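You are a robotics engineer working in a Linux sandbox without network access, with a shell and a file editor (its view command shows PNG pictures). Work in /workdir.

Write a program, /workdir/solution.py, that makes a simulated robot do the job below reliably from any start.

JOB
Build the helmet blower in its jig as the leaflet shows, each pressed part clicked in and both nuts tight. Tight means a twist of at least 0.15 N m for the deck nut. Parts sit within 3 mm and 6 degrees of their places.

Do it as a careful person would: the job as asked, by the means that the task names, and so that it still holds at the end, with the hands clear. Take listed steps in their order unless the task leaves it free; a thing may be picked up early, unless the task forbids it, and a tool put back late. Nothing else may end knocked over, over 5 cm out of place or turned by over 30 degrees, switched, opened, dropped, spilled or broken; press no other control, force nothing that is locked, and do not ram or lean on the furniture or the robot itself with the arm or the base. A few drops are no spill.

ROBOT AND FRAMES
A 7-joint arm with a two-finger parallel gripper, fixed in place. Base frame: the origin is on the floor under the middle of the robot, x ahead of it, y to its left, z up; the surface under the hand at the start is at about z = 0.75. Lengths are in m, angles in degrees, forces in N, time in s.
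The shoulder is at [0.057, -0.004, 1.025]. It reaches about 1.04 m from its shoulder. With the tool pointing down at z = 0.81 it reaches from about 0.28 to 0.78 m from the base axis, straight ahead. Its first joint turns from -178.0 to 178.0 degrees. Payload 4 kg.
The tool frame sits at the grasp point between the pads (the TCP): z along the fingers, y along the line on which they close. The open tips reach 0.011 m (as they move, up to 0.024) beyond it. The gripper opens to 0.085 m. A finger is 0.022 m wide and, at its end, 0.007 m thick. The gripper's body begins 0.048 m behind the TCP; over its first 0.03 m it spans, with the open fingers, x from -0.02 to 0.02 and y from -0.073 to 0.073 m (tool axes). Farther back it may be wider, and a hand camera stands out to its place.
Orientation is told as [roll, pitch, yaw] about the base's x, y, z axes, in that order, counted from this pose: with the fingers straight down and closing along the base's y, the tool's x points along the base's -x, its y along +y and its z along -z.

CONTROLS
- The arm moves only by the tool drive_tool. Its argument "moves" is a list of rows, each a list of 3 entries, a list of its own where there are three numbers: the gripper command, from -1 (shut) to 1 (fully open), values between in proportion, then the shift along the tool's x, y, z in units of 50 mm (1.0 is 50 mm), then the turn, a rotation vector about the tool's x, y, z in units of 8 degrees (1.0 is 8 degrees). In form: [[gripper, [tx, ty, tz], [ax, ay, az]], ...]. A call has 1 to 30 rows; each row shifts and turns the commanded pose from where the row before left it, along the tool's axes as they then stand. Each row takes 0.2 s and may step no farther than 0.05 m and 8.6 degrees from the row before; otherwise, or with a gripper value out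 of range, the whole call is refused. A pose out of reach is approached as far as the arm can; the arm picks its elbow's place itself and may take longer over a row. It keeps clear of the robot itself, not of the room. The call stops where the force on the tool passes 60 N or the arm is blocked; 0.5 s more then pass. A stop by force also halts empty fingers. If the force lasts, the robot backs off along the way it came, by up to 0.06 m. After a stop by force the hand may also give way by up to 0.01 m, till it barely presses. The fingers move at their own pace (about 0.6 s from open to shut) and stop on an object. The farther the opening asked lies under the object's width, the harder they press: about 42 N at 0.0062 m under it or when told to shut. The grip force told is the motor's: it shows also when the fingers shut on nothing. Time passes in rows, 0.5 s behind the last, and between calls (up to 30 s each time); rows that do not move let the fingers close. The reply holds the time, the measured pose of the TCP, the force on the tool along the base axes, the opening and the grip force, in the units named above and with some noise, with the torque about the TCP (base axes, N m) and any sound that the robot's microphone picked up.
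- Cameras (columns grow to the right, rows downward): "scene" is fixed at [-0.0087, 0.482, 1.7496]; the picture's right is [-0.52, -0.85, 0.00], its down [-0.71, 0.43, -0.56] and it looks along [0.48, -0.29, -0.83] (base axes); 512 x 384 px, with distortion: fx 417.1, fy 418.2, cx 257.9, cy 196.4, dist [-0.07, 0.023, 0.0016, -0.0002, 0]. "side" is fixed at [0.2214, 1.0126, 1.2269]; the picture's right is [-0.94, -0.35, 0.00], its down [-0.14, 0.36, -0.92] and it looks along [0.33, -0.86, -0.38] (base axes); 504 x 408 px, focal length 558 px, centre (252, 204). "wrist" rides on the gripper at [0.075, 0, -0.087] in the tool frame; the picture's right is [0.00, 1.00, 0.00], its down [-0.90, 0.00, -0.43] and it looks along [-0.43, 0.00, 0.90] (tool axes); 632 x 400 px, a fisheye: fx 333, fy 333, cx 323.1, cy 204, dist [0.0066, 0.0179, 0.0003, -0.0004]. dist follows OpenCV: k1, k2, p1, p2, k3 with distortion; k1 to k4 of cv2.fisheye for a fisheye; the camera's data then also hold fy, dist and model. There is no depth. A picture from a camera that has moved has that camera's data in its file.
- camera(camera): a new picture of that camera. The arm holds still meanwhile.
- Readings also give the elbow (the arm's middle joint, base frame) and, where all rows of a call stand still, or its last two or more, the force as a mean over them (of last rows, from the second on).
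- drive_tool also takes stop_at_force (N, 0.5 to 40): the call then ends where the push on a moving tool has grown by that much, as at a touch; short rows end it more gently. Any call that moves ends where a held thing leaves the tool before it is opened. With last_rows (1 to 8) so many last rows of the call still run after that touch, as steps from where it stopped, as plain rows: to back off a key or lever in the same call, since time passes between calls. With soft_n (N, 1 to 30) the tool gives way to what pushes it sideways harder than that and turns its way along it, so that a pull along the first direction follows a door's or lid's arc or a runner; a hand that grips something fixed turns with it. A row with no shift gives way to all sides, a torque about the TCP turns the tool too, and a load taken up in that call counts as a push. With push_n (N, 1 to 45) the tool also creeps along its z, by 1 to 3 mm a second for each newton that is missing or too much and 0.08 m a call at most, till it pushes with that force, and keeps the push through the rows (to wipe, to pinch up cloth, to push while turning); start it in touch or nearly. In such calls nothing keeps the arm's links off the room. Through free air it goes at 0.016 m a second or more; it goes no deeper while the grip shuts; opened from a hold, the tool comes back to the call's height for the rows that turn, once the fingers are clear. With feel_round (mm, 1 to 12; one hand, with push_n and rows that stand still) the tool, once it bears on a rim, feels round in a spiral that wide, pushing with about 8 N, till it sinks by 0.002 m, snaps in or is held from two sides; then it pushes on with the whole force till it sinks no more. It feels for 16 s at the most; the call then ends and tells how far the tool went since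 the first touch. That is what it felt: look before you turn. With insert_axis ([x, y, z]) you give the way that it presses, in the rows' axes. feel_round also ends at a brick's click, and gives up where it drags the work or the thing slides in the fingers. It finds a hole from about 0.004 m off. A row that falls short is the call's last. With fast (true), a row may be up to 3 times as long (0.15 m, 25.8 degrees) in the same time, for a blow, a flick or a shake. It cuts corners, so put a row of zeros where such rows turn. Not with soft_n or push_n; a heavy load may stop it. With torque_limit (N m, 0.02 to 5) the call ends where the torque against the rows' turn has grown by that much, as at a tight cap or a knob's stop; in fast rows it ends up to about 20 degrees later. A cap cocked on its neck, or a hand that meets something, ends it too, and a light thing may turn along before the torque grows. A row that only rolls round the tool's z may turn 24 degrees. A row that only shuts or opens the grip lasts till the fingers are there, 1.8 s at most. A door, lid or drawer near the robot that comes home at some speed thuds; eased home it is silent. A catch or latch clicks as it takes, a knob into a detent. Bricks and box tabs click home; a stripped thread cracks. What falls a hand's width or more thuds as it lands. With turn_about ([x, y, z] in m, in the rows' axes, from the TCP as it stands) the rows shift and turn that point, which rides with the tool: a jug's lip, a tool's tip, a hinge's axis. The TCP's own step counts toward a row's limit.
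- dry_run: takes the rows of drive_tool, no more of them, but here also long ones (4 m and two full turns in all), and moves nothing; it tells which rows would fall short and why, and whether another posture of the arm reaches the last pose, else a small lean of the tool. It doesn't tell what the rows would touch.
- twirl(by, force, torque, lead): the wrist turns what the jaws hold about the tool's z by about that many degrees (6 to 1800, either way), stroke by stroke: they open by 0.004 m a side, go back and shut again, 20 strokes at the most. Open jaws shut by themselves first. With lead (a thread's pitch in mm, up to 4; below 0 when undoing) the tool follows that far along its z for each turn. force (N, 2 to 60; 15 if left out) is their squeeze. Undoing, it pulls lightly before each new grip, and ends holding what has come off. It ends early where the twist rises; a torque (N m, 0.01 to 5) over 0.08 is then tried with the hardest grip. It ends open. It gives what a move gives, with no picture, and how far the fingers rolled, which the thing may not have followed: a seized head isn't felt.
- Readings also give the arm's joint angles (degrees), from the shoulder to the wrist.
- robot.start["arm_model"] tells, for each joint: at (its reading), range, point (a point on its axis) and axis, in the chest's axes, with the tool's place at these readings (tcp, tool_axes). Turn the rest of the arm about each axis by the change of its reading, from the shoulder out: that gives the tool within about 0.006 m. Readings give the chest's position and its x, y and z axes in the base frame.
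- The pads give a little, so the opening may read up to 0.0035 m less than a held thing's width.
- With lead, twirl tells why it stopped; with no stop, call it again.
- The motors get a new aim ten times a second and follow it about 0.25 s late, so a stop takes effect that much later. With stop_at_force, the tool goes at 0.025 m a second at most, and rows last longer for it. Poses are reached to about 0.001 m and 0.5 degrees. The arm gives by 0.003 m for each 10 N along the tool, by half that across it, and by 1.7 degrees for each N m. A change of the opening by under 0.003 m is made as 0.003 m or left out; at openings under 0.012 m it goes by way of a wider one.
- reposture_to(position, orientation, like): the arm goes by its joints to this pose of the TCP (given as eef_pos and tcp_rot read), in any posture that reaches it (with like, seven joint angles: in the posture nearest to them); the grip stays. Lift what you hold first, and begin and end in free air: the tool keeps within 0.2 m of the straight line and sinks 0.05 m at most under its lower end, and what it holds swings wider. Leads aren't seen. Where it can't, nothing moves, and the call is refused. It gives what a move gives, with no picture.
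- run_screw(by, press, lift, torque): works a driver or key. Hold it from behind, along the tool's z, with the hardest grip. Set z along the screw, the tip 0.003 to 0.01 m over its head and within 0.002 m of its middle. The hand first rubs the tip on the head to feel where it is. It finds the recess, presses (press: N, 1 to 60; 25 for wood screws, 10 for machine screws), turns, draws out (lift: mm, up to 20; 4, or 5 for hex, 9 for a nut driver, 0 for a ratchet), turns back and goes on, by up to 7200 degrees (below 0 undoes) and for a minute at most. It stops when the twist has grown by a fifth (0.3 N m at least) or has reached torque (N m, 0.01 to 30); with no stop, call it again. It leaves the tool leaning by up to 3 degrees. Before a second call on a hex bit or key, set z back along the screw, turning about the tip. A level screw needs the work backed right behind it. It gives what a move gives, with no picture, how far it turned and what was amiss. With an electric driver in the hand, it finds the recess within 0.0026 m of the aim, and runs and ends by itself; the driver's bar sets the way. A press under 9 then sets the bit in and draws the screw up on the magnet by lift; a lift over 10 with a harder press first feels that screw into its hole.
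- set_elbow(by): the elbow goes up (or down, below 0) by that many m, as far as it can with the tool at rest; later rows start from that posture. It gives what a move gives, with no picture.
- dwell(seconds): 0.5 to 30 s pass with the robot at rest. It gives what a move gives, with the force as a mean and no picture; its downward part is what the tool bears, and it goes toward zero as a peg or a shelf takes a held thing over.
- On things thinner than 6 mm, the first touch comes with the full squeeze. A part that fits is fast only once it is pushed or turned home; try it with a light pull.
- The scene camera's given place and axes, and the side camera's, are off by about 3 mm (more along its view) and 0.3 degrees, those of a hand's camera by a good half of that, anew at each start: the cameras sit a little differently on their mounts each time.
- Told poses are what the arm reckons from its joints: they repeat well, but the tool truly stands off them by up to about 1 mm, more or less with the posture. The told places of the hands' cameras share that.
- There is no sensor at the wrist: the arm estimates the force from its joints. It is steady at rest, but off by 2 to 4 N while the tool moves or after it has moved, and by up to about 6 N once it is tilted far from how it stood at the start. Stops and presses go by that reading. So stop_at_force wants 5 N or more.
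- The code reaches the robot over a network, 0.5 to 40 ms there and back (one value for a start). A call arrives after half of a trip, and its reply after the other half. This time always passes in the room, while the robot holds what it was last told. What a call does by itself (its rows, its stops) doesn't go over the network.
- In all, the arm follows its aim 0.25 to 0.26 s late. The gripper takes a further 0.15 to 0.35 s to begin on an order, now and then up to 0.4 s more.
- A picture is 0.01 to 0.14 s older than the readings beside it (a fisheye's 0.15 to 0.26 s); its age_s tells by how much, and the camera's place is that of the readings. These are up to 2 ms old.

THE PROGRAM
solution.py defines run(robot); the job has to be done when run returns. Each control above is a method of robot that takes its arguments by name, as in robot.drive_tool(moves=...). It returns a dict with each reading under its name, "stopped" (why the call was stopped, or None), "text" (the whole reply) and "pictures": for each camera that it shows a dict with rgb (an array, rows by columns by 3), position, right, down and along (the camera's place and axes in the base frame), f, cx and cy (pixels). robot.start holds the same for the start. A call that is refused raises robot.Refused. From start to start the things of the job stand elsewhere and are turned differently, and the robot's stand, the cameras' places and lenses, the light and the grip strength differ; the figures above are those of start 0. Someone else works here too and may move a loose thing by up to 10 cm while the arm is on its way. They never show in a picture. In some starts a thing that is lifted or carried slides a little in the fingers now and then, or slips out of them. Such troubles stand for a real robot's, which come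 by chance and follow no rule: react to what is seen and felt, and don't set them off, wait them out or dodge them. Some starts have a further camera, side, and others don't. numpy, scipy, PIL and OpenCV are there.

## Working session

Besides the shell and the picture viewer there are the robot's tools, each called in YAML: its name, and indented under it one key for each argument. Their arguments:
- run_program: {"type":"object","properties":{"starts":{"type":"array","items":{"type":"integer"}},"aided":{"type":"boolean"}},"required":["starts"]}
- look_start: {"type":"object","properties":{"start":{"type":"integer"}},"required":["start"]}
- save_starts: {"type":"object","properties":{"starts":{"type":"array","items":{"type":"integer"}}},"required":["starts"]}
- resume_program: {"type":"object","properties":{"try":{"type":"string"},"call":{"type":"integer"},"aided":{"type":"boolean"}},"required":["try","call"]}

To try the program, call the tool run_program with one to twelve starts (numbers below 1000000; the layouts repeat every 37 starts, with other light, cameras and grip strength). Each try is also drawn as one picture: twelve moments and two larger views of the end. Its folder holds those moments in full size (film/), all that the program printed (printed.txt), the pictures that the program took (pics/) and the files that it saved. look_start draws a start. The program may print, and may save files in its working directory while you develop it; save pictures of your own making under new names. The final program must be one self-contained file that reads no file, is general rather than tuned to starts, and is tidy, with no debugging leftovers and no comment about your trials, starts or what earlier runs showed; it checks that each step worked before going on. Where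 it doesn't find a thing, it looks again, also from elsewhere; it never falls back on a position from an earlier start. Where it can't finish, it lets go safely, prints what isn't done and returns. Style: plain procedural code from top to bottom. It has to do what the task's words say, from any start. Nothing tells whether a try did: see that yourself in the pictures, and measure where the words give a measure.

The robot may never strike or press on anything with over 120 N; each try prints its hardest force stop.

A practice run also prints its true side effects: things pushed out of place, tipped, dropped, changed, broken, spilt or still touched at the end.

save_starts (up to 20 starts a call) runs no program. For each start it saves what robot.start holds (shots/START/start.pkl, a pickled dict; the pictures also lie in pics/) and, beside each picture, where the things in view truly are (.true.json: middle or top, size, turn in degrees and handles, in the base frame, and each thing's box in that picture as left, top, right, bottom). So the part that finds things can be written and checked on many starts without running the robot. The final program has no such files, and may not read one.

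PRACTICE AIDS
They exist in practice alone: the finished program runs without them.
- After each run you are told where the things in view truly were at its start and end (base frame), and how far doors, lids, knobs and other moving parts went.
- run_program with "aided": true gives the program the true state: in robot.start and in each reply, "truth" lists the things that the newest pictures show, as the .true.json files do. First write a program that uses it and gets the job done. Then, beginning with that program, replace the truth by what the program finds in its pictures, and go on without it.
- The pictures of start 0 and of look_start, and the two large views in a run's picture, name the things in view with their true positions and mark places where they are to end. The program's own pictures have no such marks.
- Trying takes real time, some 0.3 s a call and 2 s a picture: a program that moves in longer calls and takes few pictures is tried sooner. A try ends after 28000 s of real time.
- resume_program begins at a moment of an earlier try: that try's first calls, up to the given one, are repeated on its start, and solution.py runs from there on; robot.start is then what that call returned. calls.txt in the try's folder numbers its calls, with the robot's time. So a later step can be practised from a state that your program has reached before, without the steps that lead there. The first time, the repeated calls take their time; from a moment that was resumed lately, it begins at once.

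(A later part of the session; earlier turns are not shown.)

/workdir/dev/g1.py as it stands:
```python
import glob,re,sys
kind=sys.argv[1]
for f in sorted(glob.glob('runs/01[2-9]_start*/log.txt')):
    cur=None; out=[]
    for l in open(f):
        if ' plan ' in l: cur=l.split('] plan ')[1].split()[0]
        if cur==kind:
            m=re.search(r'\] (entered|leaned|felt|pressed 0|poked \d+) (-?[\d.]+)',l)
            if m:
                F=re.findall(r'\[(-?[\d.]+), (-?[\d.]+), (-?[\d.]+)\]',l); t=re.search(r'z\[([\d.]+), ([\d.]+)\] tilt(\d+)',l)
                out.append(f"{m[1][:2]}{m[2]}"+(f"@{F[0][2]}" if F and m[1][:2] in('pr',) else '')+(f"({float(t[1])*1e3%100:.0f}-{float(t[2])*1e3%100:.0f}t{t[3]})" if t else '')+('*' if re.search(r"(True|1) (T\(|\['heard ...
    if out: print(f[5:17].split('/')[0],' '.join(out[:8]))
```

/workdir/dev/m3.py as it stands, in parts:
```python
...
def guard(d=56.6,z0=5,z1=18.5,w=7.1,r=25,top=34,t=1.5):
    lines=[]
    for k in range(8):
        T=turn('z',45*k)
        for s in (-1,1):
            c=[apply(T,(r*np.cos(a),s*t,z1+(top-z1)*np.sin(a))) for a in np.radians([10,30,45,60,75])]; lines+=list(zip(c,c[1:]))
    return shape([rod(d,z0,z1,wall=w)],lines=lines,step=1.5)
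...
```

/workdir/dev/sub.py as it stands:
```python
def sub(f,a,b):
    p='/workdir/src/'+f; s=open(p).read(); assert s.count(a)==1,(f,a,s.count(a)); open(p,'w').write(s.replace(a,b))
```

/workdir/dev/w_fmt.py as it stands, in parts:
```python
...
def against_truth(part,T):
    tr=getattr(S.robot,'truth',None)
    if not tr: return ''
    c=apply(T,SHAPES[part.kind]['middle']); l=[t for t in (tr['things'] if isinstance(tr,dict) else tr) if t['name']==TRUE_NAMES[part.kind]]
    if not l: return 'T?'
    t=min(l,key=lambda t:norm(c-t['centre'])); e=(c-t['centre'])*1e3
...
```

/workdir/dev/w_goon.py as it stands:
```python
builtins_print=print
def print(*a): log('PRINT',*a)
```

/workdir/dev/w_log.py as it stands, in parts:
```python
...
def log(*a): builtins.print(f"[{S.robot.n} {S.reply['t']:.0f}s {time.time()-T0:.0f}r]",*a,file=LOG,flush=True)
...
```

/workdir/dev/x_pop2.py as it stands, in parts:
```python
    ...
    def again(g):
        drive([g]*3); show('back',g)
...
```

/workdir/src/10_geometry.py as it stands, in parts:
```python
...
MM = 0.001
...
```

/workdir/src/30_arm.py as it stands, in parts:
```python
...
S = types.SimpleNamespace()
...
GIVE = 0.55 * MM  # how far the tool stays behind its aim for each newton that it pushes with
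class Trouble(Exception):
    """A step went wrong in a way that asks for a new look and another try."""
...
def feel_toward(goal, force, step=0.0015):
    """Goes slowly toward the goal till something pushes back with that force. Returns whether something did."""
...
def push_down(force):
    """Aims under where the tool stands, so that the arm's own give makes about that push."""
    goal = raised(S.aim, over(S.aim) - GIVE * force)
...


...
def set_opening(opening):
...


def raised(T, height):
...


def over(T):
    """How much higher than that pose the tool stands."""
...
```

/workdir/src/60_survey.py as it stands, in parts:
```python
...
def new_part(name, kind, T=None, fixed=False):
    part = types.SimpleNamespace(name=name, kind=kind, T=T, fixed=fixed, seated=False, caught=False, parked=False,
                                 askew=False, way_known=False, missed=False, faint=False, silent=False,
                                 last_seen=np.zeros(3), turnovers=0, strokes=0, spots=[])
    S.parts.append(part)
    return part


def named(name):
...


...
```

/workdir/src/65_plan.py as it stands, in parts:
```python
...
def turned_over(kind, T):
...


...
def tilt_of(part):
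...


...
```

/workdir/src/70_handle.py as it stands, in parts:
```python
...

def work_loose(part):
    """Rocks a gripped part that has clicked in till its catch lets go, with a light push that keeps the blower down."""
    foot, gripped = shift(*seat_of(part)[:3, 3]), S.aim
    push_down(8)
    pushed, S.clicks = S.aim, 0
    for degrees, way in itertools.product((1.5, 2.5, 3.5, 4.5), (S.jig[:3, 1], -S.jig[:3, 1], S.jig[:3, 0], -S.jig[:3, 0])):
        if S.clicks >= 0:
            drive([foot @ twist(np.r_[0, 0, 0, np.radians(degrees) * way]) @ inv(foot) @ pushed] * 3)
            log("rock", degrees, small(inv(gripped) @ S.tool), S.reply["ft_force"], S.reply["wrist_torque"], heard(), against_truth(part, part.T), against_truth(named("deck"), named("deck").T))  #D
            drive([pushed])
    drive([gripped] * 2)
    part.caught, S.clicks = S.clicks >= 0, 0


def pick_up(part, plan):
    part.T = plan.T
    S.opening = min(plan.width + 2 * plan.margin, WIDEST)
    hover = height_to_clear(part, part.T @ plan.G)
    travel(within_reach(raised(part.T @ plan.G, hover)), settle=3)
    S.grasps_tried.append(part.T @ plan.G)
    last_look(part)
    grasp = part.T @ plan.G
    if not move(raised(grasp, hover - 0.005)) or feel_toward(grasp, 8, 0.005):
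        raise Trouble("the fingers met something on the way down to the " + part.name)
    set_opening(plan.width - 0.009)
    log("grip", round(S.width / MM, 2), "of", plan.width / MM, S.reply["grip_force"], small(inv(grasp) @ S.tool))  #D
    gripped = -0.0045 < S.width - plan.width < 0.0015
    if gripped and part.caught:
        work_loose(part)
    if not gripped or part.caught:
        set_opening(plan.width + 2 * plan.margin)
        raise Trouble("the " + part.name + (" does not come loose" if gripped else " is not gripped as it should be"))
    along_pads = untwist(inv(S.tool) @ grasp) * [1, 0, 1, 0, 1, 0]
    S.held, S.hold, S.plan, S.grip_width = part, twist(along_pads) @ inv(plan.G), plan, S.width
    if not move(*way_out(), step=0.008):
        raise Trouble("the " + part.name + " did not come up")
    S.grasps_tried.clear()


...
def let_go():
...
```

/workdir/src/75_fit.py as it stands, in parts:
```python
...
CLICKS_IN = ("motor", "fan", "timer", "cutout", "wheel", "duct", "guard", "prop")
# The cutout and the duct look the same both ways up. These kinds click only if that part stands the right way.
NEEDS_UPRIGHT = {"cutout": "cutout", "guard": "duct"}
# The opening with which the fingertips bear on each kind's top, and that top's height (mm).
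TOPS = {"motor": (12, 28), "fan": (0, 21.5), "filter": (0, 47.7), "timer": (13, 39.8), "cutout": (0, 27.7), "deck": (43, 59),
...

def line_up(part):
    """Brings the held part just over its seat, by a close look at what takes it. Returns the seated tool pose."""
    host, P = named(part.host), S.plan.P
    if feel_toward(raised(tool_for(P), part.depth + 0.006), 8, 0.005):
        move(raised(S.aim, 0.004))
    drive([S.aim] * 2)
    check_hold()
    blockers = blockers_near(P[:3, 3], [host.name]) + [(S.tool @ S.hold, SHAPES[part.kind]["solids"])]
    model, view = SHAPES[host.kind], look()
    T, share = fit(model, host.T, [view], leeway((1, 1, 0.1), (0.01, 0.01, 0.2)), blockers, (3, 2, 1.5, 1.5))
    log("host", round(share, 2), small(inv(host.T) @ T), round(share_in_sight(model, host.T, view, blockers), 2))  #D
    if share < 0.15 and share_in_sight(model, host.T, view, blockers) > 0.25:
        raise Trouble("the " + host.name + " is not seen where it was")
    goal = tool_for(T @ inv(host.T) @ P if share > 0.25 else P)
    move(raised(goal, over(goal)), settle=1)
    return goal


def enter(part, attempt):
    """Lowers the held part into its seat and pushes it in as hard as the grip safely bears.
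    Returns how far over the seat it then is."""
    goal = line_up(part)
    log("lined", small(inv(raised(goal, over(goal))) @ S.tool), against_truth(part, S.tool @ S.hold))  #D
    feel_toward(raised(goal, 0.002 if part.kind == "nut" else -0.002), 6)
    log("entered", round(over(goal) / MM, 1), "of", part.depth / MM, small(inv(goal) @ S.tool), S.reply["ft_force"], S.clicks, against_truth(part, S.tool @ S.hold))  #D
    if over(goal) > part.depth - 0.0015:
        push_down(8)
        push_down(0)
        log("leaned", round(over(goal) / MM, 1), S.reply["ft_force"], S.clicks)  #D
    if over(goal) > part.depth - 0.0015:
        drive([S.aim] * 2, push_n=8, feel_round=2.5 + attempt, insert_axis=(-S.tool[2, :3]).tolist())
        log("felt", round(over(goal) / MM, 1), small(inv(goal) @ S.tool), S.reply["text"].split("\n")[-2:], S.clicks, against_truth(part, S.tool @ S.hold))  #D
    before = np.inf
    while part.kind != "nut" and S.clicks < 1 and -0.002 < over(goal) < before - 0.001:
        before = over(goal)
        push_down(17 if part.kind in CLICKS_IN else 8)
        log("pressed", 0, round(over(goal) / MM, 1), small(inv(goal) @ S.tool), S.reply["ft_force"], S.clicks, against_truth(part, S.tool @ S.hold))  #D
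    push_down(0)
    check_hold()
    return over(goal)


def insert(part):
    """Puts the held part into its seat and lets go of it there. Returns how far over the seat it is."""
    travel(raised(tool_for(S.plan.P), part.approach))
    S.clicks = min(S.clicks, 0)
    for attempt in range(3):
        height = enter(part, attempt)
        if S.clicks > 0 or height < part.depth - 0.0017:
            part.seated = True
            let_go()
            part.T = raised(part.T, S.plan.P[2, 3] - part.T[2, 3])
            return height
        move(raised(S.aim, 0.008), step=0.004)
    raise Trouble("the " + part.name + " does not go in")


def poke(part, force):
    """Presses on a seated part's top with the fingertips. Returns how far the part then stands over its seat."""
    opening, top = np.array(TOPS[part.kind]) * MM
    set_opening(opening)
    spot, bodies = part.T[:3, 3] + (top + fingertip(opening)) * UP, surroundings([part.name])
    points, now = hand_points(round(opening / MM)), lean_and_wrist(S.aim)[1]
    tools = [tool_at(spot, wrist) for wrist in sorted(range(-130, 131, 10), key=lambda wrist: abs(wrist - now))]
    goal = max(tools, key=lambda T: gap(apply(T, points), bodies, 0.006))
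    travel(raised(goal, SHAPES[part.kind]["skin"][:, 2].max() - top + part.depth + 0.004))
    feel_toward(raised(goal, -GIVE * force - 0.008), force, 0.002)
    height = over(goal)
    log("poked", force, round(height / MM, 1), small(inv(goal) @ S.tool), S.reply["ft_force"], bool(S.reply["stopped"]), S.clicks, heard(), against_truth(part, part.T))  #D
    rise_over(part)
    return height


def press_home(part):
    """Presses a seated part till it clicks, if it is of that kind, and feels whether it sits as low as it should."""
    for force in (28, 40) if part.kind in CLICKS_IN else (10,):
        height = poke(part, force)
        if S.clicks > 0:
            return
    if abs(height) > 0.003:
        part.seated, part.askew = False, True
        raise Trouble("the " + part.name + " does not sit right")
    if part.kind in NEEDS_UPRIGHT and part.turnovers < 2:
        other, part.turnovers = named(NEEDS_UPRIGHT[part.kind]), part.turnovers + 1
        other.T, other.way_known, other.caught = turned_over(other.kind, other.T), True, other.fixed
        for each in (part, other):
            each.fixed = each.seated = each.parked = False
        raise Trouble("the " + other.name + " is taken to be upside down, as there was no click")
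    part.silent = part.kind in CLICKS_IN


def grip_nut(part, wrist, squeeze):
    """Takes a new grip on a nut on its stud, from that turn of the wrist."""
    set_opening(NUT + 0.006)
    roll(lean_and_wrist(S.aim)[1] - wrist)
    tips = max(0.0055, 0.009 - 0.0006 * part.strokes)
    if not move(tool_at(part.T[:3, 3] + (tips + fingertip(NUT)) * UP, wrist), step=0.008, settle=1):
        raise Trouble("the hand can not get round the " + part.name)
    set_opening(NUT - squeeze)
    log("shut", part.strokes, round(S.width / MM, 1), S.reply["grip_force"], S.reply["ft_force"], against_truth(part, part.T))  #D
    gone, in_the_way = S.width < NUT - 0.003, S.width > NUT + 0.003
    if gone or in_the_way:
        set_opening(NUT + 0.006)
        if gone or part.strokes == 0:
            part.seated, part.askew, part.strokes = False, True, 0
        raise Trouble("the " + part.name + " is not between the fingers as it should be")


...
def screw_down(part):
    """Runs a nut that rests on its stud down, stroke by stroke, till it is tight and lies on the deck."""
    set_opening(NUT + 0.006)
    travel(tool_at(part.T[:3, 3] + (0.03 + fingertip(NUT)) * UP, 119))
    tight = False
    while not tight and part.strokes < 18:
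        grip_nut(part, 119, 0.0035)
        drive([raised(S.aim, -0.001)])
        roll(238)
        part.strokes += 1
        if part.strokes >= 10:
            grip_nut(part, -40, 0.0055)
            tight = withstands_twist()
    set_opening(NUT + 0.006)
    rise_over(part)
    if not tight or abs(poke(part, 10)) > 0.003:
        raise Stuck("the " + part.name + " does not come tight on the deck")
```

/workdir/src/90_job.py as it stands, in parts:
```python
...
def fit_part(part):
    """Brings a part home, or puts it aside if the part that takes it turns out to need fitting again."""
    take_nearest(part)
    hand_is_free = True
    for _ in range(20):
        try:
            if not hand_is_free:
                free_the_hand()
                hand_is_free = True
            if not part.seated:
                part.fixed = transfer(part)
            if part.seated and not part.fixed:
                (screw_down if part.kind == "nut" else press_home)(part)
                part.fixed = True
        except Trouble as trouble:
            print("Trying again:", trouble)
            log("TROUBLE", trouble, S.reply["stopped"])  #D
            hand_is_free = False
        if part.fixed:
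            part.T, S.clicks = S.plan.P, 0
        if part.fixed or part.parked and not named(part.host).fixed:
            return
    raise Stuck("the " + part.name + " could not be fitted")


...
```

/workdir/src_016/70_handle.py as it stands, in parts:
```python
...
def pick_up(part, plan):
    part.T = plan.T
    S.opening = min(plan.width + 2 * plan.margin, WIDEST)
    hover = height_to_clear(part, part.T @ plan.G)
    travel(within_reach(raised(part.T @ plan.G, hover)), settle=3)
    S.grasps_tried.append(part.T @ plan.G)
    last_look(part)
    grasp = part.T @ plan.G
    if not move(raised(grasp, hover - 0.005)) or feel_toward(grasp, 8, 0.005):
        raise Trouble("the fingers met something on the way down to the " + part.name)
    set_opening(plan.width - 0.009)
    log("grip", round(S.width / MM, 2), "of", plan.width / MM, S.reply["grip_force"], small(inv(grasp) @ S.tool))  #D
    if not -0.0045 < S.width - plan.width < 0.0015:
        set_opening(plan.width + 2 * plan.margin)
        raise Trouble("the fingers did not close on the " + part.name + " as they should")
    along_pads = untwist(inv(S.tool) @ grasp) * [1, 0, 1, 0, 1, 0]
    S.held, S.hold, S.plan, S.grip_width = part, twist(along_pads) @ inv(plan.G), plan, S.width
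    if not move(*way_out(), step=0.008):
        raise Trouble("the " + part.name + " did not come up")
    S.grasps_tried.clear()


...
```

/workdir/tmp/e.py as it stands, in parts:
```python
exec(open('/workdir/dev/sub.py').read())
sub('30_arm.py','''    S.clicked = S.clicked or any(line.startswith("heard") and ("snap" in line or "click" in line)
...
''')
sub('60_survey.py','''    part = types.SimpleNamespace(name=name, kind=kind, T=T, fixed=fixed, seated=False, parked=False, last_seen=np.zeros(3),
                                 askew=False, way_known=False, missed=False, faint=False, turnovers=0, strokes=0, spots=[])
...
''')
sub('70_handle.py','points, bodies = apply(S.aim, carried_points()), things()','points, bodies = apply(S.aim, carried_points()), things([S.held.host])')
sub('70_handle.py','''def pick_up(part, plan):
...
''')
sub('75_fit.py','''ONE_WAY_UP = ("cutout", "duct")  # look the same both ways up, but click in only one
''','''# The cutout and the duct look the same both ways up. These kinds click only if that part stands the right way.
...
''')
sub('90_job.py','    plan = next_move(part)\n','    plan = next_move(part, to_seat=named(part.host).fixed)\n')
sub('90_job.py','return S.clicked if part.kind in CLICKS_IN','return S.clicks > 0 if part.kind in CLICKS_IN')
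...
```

```bash
cd /workdir; sed -i "s/if ' plan ' in l/if '] plan ' in l/" dev/g1.py; python3 dev/g1.py guard | tail -n +13| cut -c1-170; echo; python3 dev/g1.py duct | tail -n 32| cut -c1-150
```

```text
014_start86 en-0.0(0-37t0) pr-0.1@15.2(0-36t0) po-0.3(0-36t0) po-0.3(0-36t0)
014_start91 en7.9(8-45t0) le7.8 fe1.1(1-38t0)POP pr0.7@13.1(1-38t0) po-0.2(0-36t0)*
015_start111 en7.5(8-45t1) le7.5 fe1.1(1-38t1) pr0.6@18.4(1-38t0) po-0.6(0-37t0)*
015_start112 en6.6(6-45t2) le6.6 fe1.3(1-39t2) pr0.2@18.2(0-38t2) pr-0.1@19.5(0-38t2) po-0.2(0-37t0)*
015_start113 en7.8(8-44t0) le7.7 fe2.7(99-45t7) pr0.6@11.4(99-41t4) pr-0.4@12.5(0-39t2) pr-0.5@13.6(0-39t2) po-0.5(0-37t0)*
015_start114 en7.3(8-45t0) le7.3 fe1.0(1-39t1) pr0.5@13.1(1-38t0) po-0.1(0-37t0)*
015_start115 en6.9(0-48t9) le6.9 fe1.4(1-38t0) pr0.5@15.7(1-38t0) po0.1(0-37t0)*
015_start116 en7.7(8-44t0) le7.7 fe0.9(1-39t1) pr-0.5@12.4(1-38t0) pr-0.7@14.3(1-38t0) po-0.3(0-37t0)*
015_start117 en1.7(2-38t0) pr1.4@15.0(1-38t0) po-0.1(0-37t0)*
015_start119 en1.0(1-38t0) pr0.8@13.6(1-38t0) po-0.3(0-37t0)*
015_start120 en7.5(8-44t0) le7.5 fe2.0(2-39t1)POP pr1.3@14.1(2-39t1) po0.1(0-37t0)*
015_start121 en1.4 pr1.3@12.9 po-0.4*
015_start122 en7.1(8-44t0) le7.1 fe1.0(1-40t2) pr-1.1@16.2(0-37t1)*
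015_start123 en0.9(1-38t0) pr0.7@13.9(1-38t0) po-0.2(0-37t0)*
016_start124 en1.4(1-38t0) pr1.0@15.1(1-38t0) po-0.4(0-37t0)*
016_start126 en-0.3(0-37t0) pr-0.5@18.4(0-36t0) po-0.2(0-36t0) po-0.4(0-36t0)
016_start130 en1.2(1-38t0) pr0.9@12.2(1-38t0) po-0.2(0-37t0)*
016_start133 en7.5(8-45t1) le7.5 fe0.9(1-38t0) pr0.6@15.8(1-38t0) po-0.2(0-37t0)*
016_start137 en2.0(1-38t0) pr1.6@13.3(1-38t0) po-0.5(0-37t0)*
016_start140 en8.1(8-44t0) le8.1 fe-0.1(0-36t0) pr-0.2@14.5(0-36t0) po-0.5(0-36t0) po-0.5(0-36t0)
016_start141 en1.3(1-38t0) pr1.0@16.6(1-38t0) po-0.2(0-37t0)*
016_start142 en7.6(8-45t0) le7.6 fe2.1(3-39t0)POP pr1.1@15.4(2-38t1) pr0.7@15.7(1-38t0) po-0.0(0-37t0)*
016_start143 en7.6(7-45t1) le7.6 fe0.6(1-39t2) pr-1.1@13.5(1-38t1) pr-1.4@15.2(1-38t0) po-0.2(0-37t0)*
016_start144 en6.6(5-45t3) le6.6 fe1.7(0-42t5) pr-0.4@11.0(0-39t2) pr-0.6@14.7(0-38t2) po-0.6(0-37t0)*
016_start145 en1.5(1-38t0) pr1.0@13.2(1-38t0) po-0.4(0-37t0)*
016_start146 en8.0(8-45t0) le8.0 fe1.4(1-38t0) pr1.0@17.4(1-38t0) po-0.4(0-37t0)*
018_start148 en7.6(8-45t1) le7.6 fe1.9(0-42t4) pr-1.4@12.9(0-36t0) pr-2.1@17.6(0-36t0) po-0.8(0-36t0) po-0.5(0-36t0)
018_start150 en7.4(7-44t0) le3.1 pr-0.1@10.1(0-36t0) pr-0.2@14.4(0-36t0) po-0.9(0-36t0) po-1.0(0-36t0)
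018_start155 en8.0(8-44t0) le8.1 fe-0.3(0-37t0) pr-0.4@17.0(0-36t0) po-0.5(0-36t0) po-0.5(0-36t0)
018_start158 en8.4(8-44t0) le8.4 fe5.7(6-45t2) pr1.9@11.0(99-47t9) pr1.8@16.3(99-47t9) po5.5(98-47t9) po5.4(99-47t9) en8.1(8-45t0)
018_start159 en-0.2(0-36t0) pr-0.3@16.4(0-36t0) po-0.6(0-36t0) po-0.6(0-36t0)
018_start163 en2.6(8-45t0) pr2.4@15.8(8-44t0) po3.0(0-36t0) po-0.6(0-36t0)
018_start177 en7.4(8-44t0) le3.5 pr-0.2@8.6(0-36t0) pr-0.2@14.3(0-36t0) po-0.1(0-36t0) po-0.1(0-36t0) en7.7(8-44t0) le7.9

015_start112 en1.4(19-10t0) pr1.1@19.5(19-9t1) po-0.6(18-8t0)*
015_start113 en1.5(19-9t0) pr1.3@13.2(19-9t1) po-0.8(18-8t0)*
015_start114 en1.1(19-9t0) pr0.9@13.4(19-9t0) po0.1(18-8t0)*
015_start115 en1.0(19-9t0) pr0.8@15.8(19-9t0) po0.4(18-8t0)*
015_start116 en2.0(19-10t0) pr1.6@14.0(19-9t0) po-0.3(18-8t0)*
015_start117 en15.1(33-23t0) le15.1 fe1.5(19-10t0) pr1.3@15.0(19-9t0) po0.2(18-8t0)*
015_start119 en1.5(19-9t0) pr1.2@14.2(19-9t0) po0.1(18-8t0)*
015_start120 en14.8(33-23t0) le14.8 fe0.9(19-10t0) pr0.6@14.3(19-9t0) po0.2(18-8t0)*
015_start121 en1.4 pr1.3@10.8 po-0.0*
015_start122 en1.0(19-10t0) pr0.5@18.4(19-9t0) po-0.1(18-8t0)*
015_start123 en0.7(19-9t0) pr0.5@14.3(19-9t0) po-0.6(18-8t0)*
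016_start124 en15.0(33-23t0) le15.0 fe1.3(19-9t0) pr0.9@13.4(18-9t1) po-0.7(18-8t0)*
016_start126 en31.8(33-24t179) le31.8 fe18.1(19-11t179) pr17.0@15.2(18-10t178) pr16.5@15.6(18-10t178) en17.1(19-10t179) le17.1 fe15.8(19-9t180)
016_start130 en1.5(19-10t0) pr1.2@13.5(19-9t1) po0.2(18-8t0)*
016_start133 en1.3(19-9t0) pr1.2@13.8(19-9t0) po0.2(18-8t0)*
016_start137 en1.9(19-10t0) pr1.5@13.7(19-9t0) po-0.7(18-8t0)*
016_start140 en15.2(33-23t180) le15.1 fe1.8(19-10t179) pr1.2@16.3(19-10t179) po-1.1(18-8t180)*
016_start141 en2.8(19-10t0) pr2.5@14.5(19-9t0) po-0.3(18-8t0)*
016_start142 en14.4(33-23t0) le14.4 fe0.9(19-10t0) pr0.5@16.6(19-9t0) po0.1(18-8t0)*
016_start143 en15.0(32-23t1) le14.6 fe1.4(19-10t1) pr1.1@14.6(18-10t1) po-0.9(18-8t0)*
016_start144 en1.3(19-9t0) pr0.9@13.2(19-9t0) po-0.5(18-8t0)*
016_start145 en0.7(19-10t0) pr0.5@13.7(19-9t0) po-0.2(18-8t0)*
016_start146 en1.5(19-10t1) pr0.9@16.1(18-9t1) po0.1(18-8t0)*
018_start148 en14.8(33-23t180) le14.8 fe1.3(19-10t179) pr0.3@17.2(18-10t179) pr0.3@17.6(18-10t179) po-0.0(18-8t180)*
018_start150 en1.4(19-10t180) pr1.1@16.2(19-9t180) po0.0(18-8t180)*
018_start155 en14.9(33-23t180) le14.9 fe1.4(19-10t179) pr0.9@16.8(19-9t179) po-0.3(18-8t180)*
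018_start158 en1.3(19-9t180) pr1.2@13.0(19-9t180) po0.1(18-8t180)*
018_start159 en14.9(32-23t179) le11.1 pr2.0@-0.6(19-10t179) pr1.3@14.7(18-10t179) po0.3(18-8t180)*
018_start163 en15.2(33-23t180) le15.2 fe1.5(19-10t180) pr1.2@15.4(19-9t180) po0.3(18-8t180)*
018_start177 en15.0(33-23t180) le15.0 fe1.5(19-10t179) pr0.9@15.0(19-9t179) po0.4(18-8t180)* en15.0(33-23t0) le14.9 fe14.6(32-23t1)
019_start152 en15.3(33-23t0) le15.2 fe1.6(19-10t0) pr0.3@12.9(18-10t2) pr0.3@13.9(18-10t2) po0.1(18-8t0)* po-0.6(18-8t0) po-0.8(18-8t0)
019_start177 en14.8(33-23t180) le14.9 fe1.3(19-10t179) pr0.8@13.5(18-10t179) po0.5(18-8t180)* po0.4(18-8t180) po0.6(18-8t180) po0.4(18-8t180)
```

```bash
cd /workdir
python3 - <<'E'
exec(open('dev/sub.py').read())
s=open('src/70_handle.py').read()
a=s.index('def work_loose'); b=s.index('def pick_up'); open('src/70_handle.py','w').write(s[:a]+s[b:])
sub('70_handle.py','''    gripped = -0.0045 < S.width - plan.width < 0.0015
    if gripped and part.caught:
        work_loose(part)
    if not gripped or part.caught:
        set_opening(plan.width + 2 * plan.margin)
        raise Trouble("the " + part.name + (" does not come loose" if gripped else " is not gripped as it should be"))
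''','''    if not -0.0045 < S.width - plan.width < 0.0015:
        set_opening(plan.width + 2 * plan.margin)
        raise Trouble("the " + part.name + " is not gripped as it should be")
''')
sub('70_handle.py','''    part.T = plan.T
    S.opening''','''    part.T, part.has_lain = plan.T, part.has_lain or tilt_of(part) >= 45
    S.opening''')
sub('60_survey.py','seated=False, caught=False, parked=False,\n                                 askew=False, way_known=False,','seated=False, parked=False, askew=False,\n                                 has_lain=False, way_known=False,')
sub('75_fit.py','''# The cutout and the duct look the same both ways up. These kinds click only if that part stands the right way.
NEEDS_UPRIGHT = {"cutout": "cutout", "guard": "duct"}
''','''CATCH = 0.0013  # how high the duct and the guard ride on their catches before they click
''')
sub('75_fit.py','''def line_up(part):''','''def on_trial(part):
    """The duct looks the same both ways up and clicks in for good either way, but only its top has a catch for the guard.
    Once it has lain on its side, it and the guard are first set in lightly, to feel for that catch."""
    return part.kind in ("duct", "guard") and named("duct").has_lain and not named("duct").way_known


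def is_to_click(part):
    return part.kind in CLICKS_IN and not on_trial(part)


def line_up(part):''')
sub('75_fit.py','push_down(17 if part.kind in CLICKS_IN else 8)','push_down(17 if is_to_click(part) else 8)')
sub('75_fit.py','''            part.seated = True
            let_go()
            part.T = raised(part.T, S.plan.P[2, 3] - part.T[2, 3])''','''            part.seated, part.home = True, S.plan.P
            let_go()
            part.T = raised(part.T, part.home[2, 3] - part.T[2, 3])''')
sub('75_fit.py','''    feel_toward(raised(goal, -GIVE * force - 0.008), force, 0.002)
    height = over(goal)
''','''    feel_toward(raised(goal, -GIVE * force - 0.008), force, 0.002 if force > 6 else 0.0015)
    log("touched", round(over(goal) / MM, 1), S.reply["ft_force"])  #D
    push_down(7)
    height = over(goal)
''')
s=open('src/75_fit.py').read()
a=s.index('def press_home'); b=s.index('def grip_nut')
open('src/75_fit.py','w').write(s[:a]+'''def turn_over_later(part):
    part.T, part.way_known = turned_over(part.kind, part.T), True
    part.seated = part.parked = False


def judge_duct(guard, height):
    """Ends the trial: the duct is the right way up if the guard rides on its catch. The guard comes off again."""
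    duct = named("duct")
    duct.fixed = guard.seated = guard.parked = False
    duct.way_known = True
    if height < 0.0002:
        turn_over_later(duct)
    log("JUDGED", "upright" if duct.seated else "inverted", round(height / MM, 2), against_truth(duct, duct.T))  #D


def press_home(part):
    """Presses a seated part till it clicks, if it is to, and feels whether it sits as low as it should."""
    for force in (28, 40) if is_to_click(part) else (6,):
        height = poke(part, force)
        if S.clicks > 0:
            return
    if abs(height) > 0.003:
        part.seated, part.askew = False, True
        raise Trouble("the " + part.name + " does not sit right")
    if part.kind == "cutout" and part.turnovers < 2:
        part.turnovers += 1
        turn_over_later(part)
        raise Trouble("the cutout is taken to be upside down, as there was no click")
    part.silent = is_to_click(part)
    if part.kind == "guard" and on_trial(part):
        judge_duct(part, height)


'''+s[b:])
sub('75_fit.py','abs(poke(part, 10)) > 0.003','abs(poke(part, 6)) > 0.003')
sub('90_job.py','''                part.fixed = True
''','''                part.fixed = part.seated
''')
sub('90_job.py','''            part.T, S.clicks = S.plan.P, 0''','''            part.T, S.clicks = raised(part.home, CATCH * on_trial(part)), 0''')
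sub('90_job.py','or puts it aside if the part that takes it turns out to need fitting again.','or puts it aside if the part that takes it is not yet home.')
E
sed -n 1,12p src/60_survey.py
cat > dev/w_flip.py <<'E'
# dev: short build with the duct on trial; upside down on purpose where the flag says so
_next_move,_build=next_move,build
def next_move(part,to_seat=True):
    if part.kind=='duct' and not hasattr(part,'forced'):
        part.forced=True; part.has_lain=True
    return _next_move(part,to_seat)
def remember_the_deck(): pass
def parts_to_fit(): return [p for p in S.parts if not p.fixed and p.kind in ('deck','heater','duct','guard')]
E
python3 dev/build.py w_fmt.py w_log.py w_goon.py w_flip.py
```

```text
# ---------------------------------------------------------------- the first look round

def new_part(name, kind, T=None, fixed=False):
    part = types.SimpleNamespace(name=name, kind=kind, T=T, fixed=fixed, seated=False, parked=False, askew=False,
                                 has_lain=False, way_known=False, missed=False, faint=False, silent=False,
                                 last_seen=np.zeros(3), turnovers=0, strokes=0, spots=[])
    S.parts.append(part)
    return part


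2181 lines
```

run_program:
  starts: [177,152,155,158,159,163]
  aided: true

```text
start 177: the program ran to its end; ended at 540 s after 288 calls; force stops 0; side effects: none; picture: runs/021_start177/film.png
truly, at the start (base frame, m): air filter middle [0.214, -0.708, 0.78], turned -134.0 degrees; air filter middle [0.284, -0.652, 0.78], turned -135.0 degrees; blower deck middle [0.463, -0.278, 0.785], turned 100.0 degrees; heater ring middle [0.235, -0.663, 0.771], turned 129.0 degrees; fan motor middle [0.489, -0.557, 0.765], turned -120.0 degrees; fan middle [0.236, -0.565, 0.767], turned -62.0 degrees; thermal cutout middle [0.193, -0.631, 0.763], turned -141.0 degrees; timer middle [0.098, -0.683, 0.766], turned -141.0 degrees; deck nut middle [0.566, -0.381, 0.762], turned 16.0 degrees; deck nut middle [0.52, -0.45, 0.762], turned -1.0 degrees; air duct middle [0.173, -0.749, 0.784], turned 60.0 degrees; nozzle guard middle [0.057, -0.812, 0.772], turned -25.0 degrees; timer wheel middle [0.047, -0.698, 0.757], turned -166.0 degrees; liner prop middle [0.626, -0.265, 0.798], turned -135.0 degrees; liner prop middle [0.661, -0.3, 0.798], turned -135.0 degrees; liner prop middle [0.665, -0.226, 0.798], turned -135.0 degrees
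truly, at the end (base frame, m): air filter middle [0.214, -0.708, 0.78], turned -134.0 degrees; air filter middle [0.284, -0.652, 0.78], turned -135.0 degrees; blower deck middle [0.383, -0.497, 0.803], turned -135.0 degrees; heater ring middle [0.384, -0.497, 0.833], turned 175.0 degrees; fan motor middle [0.489, -0.557, 0.765], turned -120.0 degrees; fan middle [0.236, -0.566, 0.767], turned -62.0 degrees; thermal cutout middle [0.193, -0.632, 0.763], turned -141.0 degrees; timer middle [0.098, -0.683, 0.766], turned -141.0 degrees; deck nut middle [0.567, -0.381, 0.762], turned 16.0 degrees; deck nut middle [0.52, -0.45, 0.762], turned -1.0 degrees; air duct middle [0.383, -0.497, 0.863], turned -104.0 degrees; nozzle guard middle [0.383, -0.497, 0.919], turned 0.0 degrees; timer wheel middle [0.047, -0.698, 0.757], turned -166.0 degrees; liner prop middle [0.626, -0.265, 0.798], turned -135.0 degrees; liner prop middle [0.661, -0.3, 0.798], turned -135.0 degrees; liner prop middle [0.665, -0.226, 0.798], turned -135.0 degrees

start 152: the program ran to its end; ended at 387 s after 228 calls; force stops 0; side effects: none; picture: runs/021_start152/film.png
truly, at the start (base frame, m): air filter middle [0.53, -0.193, 0.78], turned 91.0 degrees; air filter middle [0.562, -0.26, 0.78], turned -90.0 degrees; blower deck middle [0.444, 0.139, 0.785], turned -16.0 degrees; heater ring middle [0.562, -0.32, 0.771], turned -90.0 degrees; fan motor middle [0.669, -0.125, 0.765], turned 164.0 degrees; fan middle [0.48, -0.296, 0.767], turned -90.0 degrees; thermal cutout middle [0.501, -0.351, 0.763], turned -43.0 degrees; timer middle [0.429, -0.406, 0.763], turned 178.0 degrees; deck nut middle [0.477, 0.313, 0.762], turned -148.0 degrees; deck nut middle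 [0.573, 0.353, 0.762], turned -163.0 degrees; air duct middle [0.562, -0.4, 0.801], turned -90.0 degrees; nozzle guard middle [0.533, -0.494, 0.774], turned -94.0 degrees; timer wheel middle [0.603, -0.502, 0.763], turned -5.0 degrees; liner prop middle [0.53, 0.255, 0.798], turned -90.0 degrees; liner prop middle [0.58, 0.255, 0.798], turned -90.0 degrees; liner prop middle [0.53, 0.31, 0.798], turned -90.0 degrees
truly, at the end (base frame, m): air filter middle [0.53, -0.193, 0.78], turned 91.0 degrees; air filter middle [0.562, -0.26, 0.78], turned -90.0 degrees; blower deck middle [0.523, -0.082, 0.803], turned -90.0 degrees; heater ring middle [0.523, -0.083, 0.833], turned -60.0 degrees; fan motor middle [0.669, -0.125, 0.765], turned 164.0 degrees; fan middle [0.48, -0.296, 0.767], turned -90.0 degrees; thermal cutout middle [0.501, -0.351, 0.763], turned -43.0 degrees; timer middle [0.429, -0.406, 0.763], turned 178.0 degrees; deck nut middle [0.477, 0.313, 0.762], turned -148.0 degrees; deck nut middle [0.573, 0.353, 0.762], turned -163.0 degrees; air duct middle [0.523, -0.082, 0.863], turned -60.0 degrees; nozzle guard middle [0.523, -0.082, 0.919], turned -60.0 degrees; timer wheel middle [0.603, -0.502, 0.763], turned -5.0 degrees; liner prop middle [0.53, 0.255, 0.798], turned -90.0 degrees; liner prop middle [0.58, 0.255, 0.798], turned -90.0 degrees; liner prop middle [0.53, 0.31, 0.798], turned -90.0 degrees

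start 155: the program ran to its end; ended at 380 s after 216 calls; force stops 0; side effects: none; picture: runs/021_start155/film.png
truly, at the start (base frame, m): air filter middle [0.387, -0.479, 0.78], turned -135.0 degrees; air filter middle [0.355, -0.51, 0.78], turned -135.0 degrees; blower deck middle [0.605, -0.204, 0.785], turned -135.0 degrees; heater ring middle [0.306, -0.541, 0.771], turned 75.0 degrees; fan motor middle [0.301, -0.411, 0.771], turned -53.0 degrees; fan middle [0.272, -0.478, 0.767], turned -135.0 degrees; thermal cutout middle [0.352, -0.431, 0.763], turned -110.0 degrees; timer middle [0.089, -0.62, 0.765], turned 108.0 degrees; deck nut middle [0.697, 0.02, 0.756], turned -31.0 degrees; deck nut middle [0.383, -0.163, 0.756], turned 176.0 degrees; air duct middle [0.204, -0.549, 0.784], turned -11.0 degrees; nozzle guard middle [0.208, -0.697, 0.774], turned 135.0 degrees; timer wheel middle [0.148, -0.646, 0.763], turned 3.0 degrees; liner prop middle [0.697, -0.124, 0.798], turned -135.0 degrees; liner prop middle [0.732, -0.159, 0.798], turned -135.0 degrees; liner prop middle [0.735, -0.085, 0.798], turned -135.0 degrees
truly, at the end (base frame, m): air filter middle [0.387, -0.479, 0.78], turned -135.0 degrees; air filter middle [0.355, -0.51, 0.78], turned -135.0 degrees; blower deck middle [0.454, -0.356, 0.803], turned -135.0 degrees; heater ring middle [0.453, -0.356, 0.833], turned 90.0 degrees; fan motor middle [0.303, -0.412, 0.771], turned -26.0 degrees; fan middle [0.272, -0.478, 0.767], turned -135.0 degrees; thermal cutout middle [0.352, -0.431, 0.763], turned -110.0 degrees; timer middle [0.089, -0.62, 0.765], turned 108.0 degrees; deck nut middle [0.697, 0.02, 0.756], turned -31.0 degrees; deck nut middle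 [0.383, -0.163, 0.756], turned 176.0 degrees; air duct middle [0.454, -0.356, 0.863], turned 21.0 degrees; nozzle guard middle [0.454, -0.356, 0.919], turned 121.0 degrees; timer wheel middle [0.148, -0.646, 0.763], turned 3.0 degrees; liner prop middle [0.697, -0.124, 0.798], turned -135.0 degrees; liner prop middle [0.732, -0.159, 0.798], turned -135.0 degrees; liner prop middle [0.735, -0.085, 0.798], turned -135.0 degrees

start 158: the program ran to its end; ended at 401 s after 215 calls; force stops 0; side effects: none; picture: runs/021_start158/film.png
truly, at the start (base frame, m): air filter middle [0.423, -0.623, 0.756], turned -27.0 degrees; air filter middle [0.284, -0.652, 0.78], turned -135.0 degrees; blower deck middle [0.534, -0.346, 0.785], turned -135.0 degrees; heater ring middle [0.274, -0.699, 0.771], turned 50.0 degrees; fan motor middle [0.253, -0.564, 0.777], turned -135.0 degrees; fan middle [0.201, -0.619, 0.767], turned -135.0 degrees; thermal cutout middle [0.162, -0.706, 0.763], turned -31.0 degrees; timer middle [0.03, -0.719, 0.766], turned -150.0 degrees; deck nut middle [0.47, -0.277, 0.756], turned -164.0 degrees; deck nut middle [0.6, -0.211, 0.762], turned 104.0 degrees; air duct middle [0.221, -0.733, 0.784], turned 40.0 degrees; nozzle guard middle [0.136, -0.769, 0.774], turned -50.0 degrees; timer wheel middle [0.115, -0.698, 0.763], turned -54.0 degrees; liner prop middle [0.626, -0.265, 0.798], turned -135.0 degrees; liner prop middle [0.661, -0.3, 0.798], turned -135.0 degrees; liner prop middle [0.665, -0.226, 0.798], turned -135.0 degrees
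truly, at the end (base frame, m): air filter middle [0.423, -0.623, 0.756], turned -27.0 degrees; air filter middle [0.284, -0.652, 0.78], turned -135.0 degrees; blower deck middle [0.385, -0.496, 0.803], turned -135.0 degrees; heater ring middle [0.385, -0.496, 0.833], turned 110.0 degrees; fan motor middle [0.253, -0.564, 0.777], turned -135.0 degrees; fan middle [0.201, -0.619, 0.767], turned -135.0 degrees; thermal cutout middle [0.162, -0.706, 0.763], turned -31.0 degrees; timer middle [0.03, -0.719, 0.766], turned -150.0 degrees; deck nut middle [0.47, -0.277, 0.756], turned -164.0 degrees; deck nut middle [0.6, -0.211, 0.762], turned 104.0 degrees; air duct middle [0.385, -0.496, 0.863], turned -120.0 degrees; nozzle guard middle [0.385, -0.496, 0.919], turned -15.0 degrees; timer wheel middle [0.115, -0.698, 0.763], turned -54.0 degrees; liner prop middle [0.626, -0.265, 0.798], turned -135.0 degrees; liner prop middle [0.661, -0.3, 0.798], turned -135.0 degrees; liner prop middle [0.665, -0.226, 0.798], turned -135.0 degrees

start 159: the program ran to its end; ended at 377 s after 211 calls; force stops 0; side effects: none; picture: runs/021_start159/film.png
truly, at the start (base frame, m): air filter middle [0.544, -0.197, 0.78], turned 88.0 degrees; air filter middle [0.562, -0.26, 0.78], turned -90.0 degrees; blower deck middle [0.522, 0.133, 0.785], turned -90.0 degrees; heater ring middle [0.562, -0.32, 0.771], turned -90.0 degrees; fan motor middle [0.481, -0.209, 0.771], turned 7.0 degrees; fan middle [0.48, -0.296, 0.767], turned -90.0 degrees; thermal cutout middle [0.477, -0.365, 0.77], turned -90.0 degrees; timer middle [0.461, -0.463, 0.766], turned 25.0 degrees; deck nut middle [0.427, 0.255, 0.756], turned 179.0 degrees; deck nut middle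 [0.471, 0.357, 0.762], turned 14.0 degrees; air duct middle [0.534, -0.389, 0.784], turned 173.0 degrees; nozzle guard middle [0.521, -0.478, 0.774], turned -179.0 degrees; timer wheel middle [0.462, -0.515, 0.763], turned -123.0 degrees; liner prop middle [0.53, 0.255, 0.798], turned -90.0 degrees; liner prop middle [0.58, 0.255, 0.798], turned -90.0 degrees; liner prop middle [0.53, 0.31, 0.798], turned -90.0 degrees
truly, at the end (base frame, m): air filter middle [0.544, -0.197, 0.78], turned 88.0 degrees; air filter middle [0.562, -0.26, 0.78], turned -90.0 degrees; blower deck middle [0.523, -0.081, 0.803], turned 90.0 degrees; heater ring middle [0.524, -0.082, 0.833], turned -60.0 degrees; fan motor middle [0.48, -0.206, 0.771], turned 97.0 degrees; fan middle [0.48, -0.296, 0.767], turned -90.0 degrees; thermal cutout middle [0.477, -0.365, 0.77], turned -90.0 degrees; timer middle [0.461, -0.463, 0.766], turned 25.0 degrees; deck nut middle [0.427, 0.255, 0.756], turned 179.0 degrees; deck nut middle [0.471, 0.357, 0.762], turned 14.0 degrees; air duct middle [0.523, -0.081, 0.863], turned -57.0 degrees; nozzle guard middle [0.523, -0.081, 0.919], turned -135.0 degrees; timer wheel middle [0.462, -0.515, 0.763], turned -123.0 degrees; liner prop middle [0.53, 0.255, 0.798], turned -90.0 degrees; liner prop middle [0.58, 0.255, 0.798], turned -90.0 degrees; liner prop middle [0.53, 0.31, 0.798], turned -90.0 degrees

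start 163: the program ran to its end; ended at 526 s after 286 calls; force stops 0; side effects: none; picture: runs/021_start163/film.png
truly, at the start (base frame, m): air filter middle [0.352, -0.514, 0.78], turned -135.0 degrees; air filter middle [0.32, -0.546, 0.78], turned -135.0 degrees; blower deck middle [0.496, -0.186, 0.785], turned -79.0 degrees; heater ring middle [0.267, -0.589, 0.771], turned 42.0 degrees; fan motor middle [0.288, -0.457, 0.777], turned -135.0 degrees; fan middle [0.237, -0.513, 0.767], turned -135.0 degrees; thermal cutout middle [0.186, -0.546, 0.763], turned -7.0 degrees; timer middle [0.146, -0.599, 0.79], turned -135.0 degrees; deck nut middle [0.691, -0.025, 0.756], turned -81.0 degrees; deck nut middle [0.752, -0.106, 0.762], turned -62.0 degrees; air duct middle [0.207, -0.638, 0.784], turned 134.0 degrees; nozzle guard middle [0.097, -0.698, 0.773], turned -47.0 degrees; timer wheel middle [0.098, -0.614, 0.763], turned -104.0 degrees; liner prop middle [0.661, -0.159, 0.798], turned -135.0 degrees; liner prop middle [0.697, -0.194, 0.798], turned -135.0 degrees; liner prop middle [0.7, -0.12, 0.798], turned -135.0 degrees
truly, at the end (base frame, m): air filter middle [0.352, -0.514, 0.78], turned -135.0 degrees; air filter middle [0.32, -0.546, 0.78], turned -135.0 degrees; blower deck middle [0.418, -0.39, 0.803], turned -135.0 degrees; heater ring middle [0.418, -0.39, 0.833], turned 118.0 degrees; fan motor middle [0.288, -0.457, 0.777], turned -135.0 degrees; fan middle [0.237, -0.513, 0.767], turned -135.0 degrees; thermal cutout middle [0.186, -0.546, 0.763], turned -7.0 degrees; timer middle [0.147, -0.599, 0.79], turned -135.0 degrees; deck nut middle [0.691, -0.025, 0.756], turned -81.0 degrees; deck nut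 middle [0.752, -0.106, 0.762], turned -62.0 degrees; air duct middle [0.418, -0.39, 0.863], turned 156.0 degrees; nozzle guard middle [0.418, -0.39, 0.919], turned 0.0 degrees; timer wheel middle [0.098, -0.614, 0.763], turned -104.0 degrees; liner prop middle [0.661, -0.159, 0.798], turned -135.0 degrees; liner prop middle [0.697, -0.194, 0.798], turned -135.0 degrees; liner prop middle [0.7, -0.12, 0.798], turned -135.0 degrees
```

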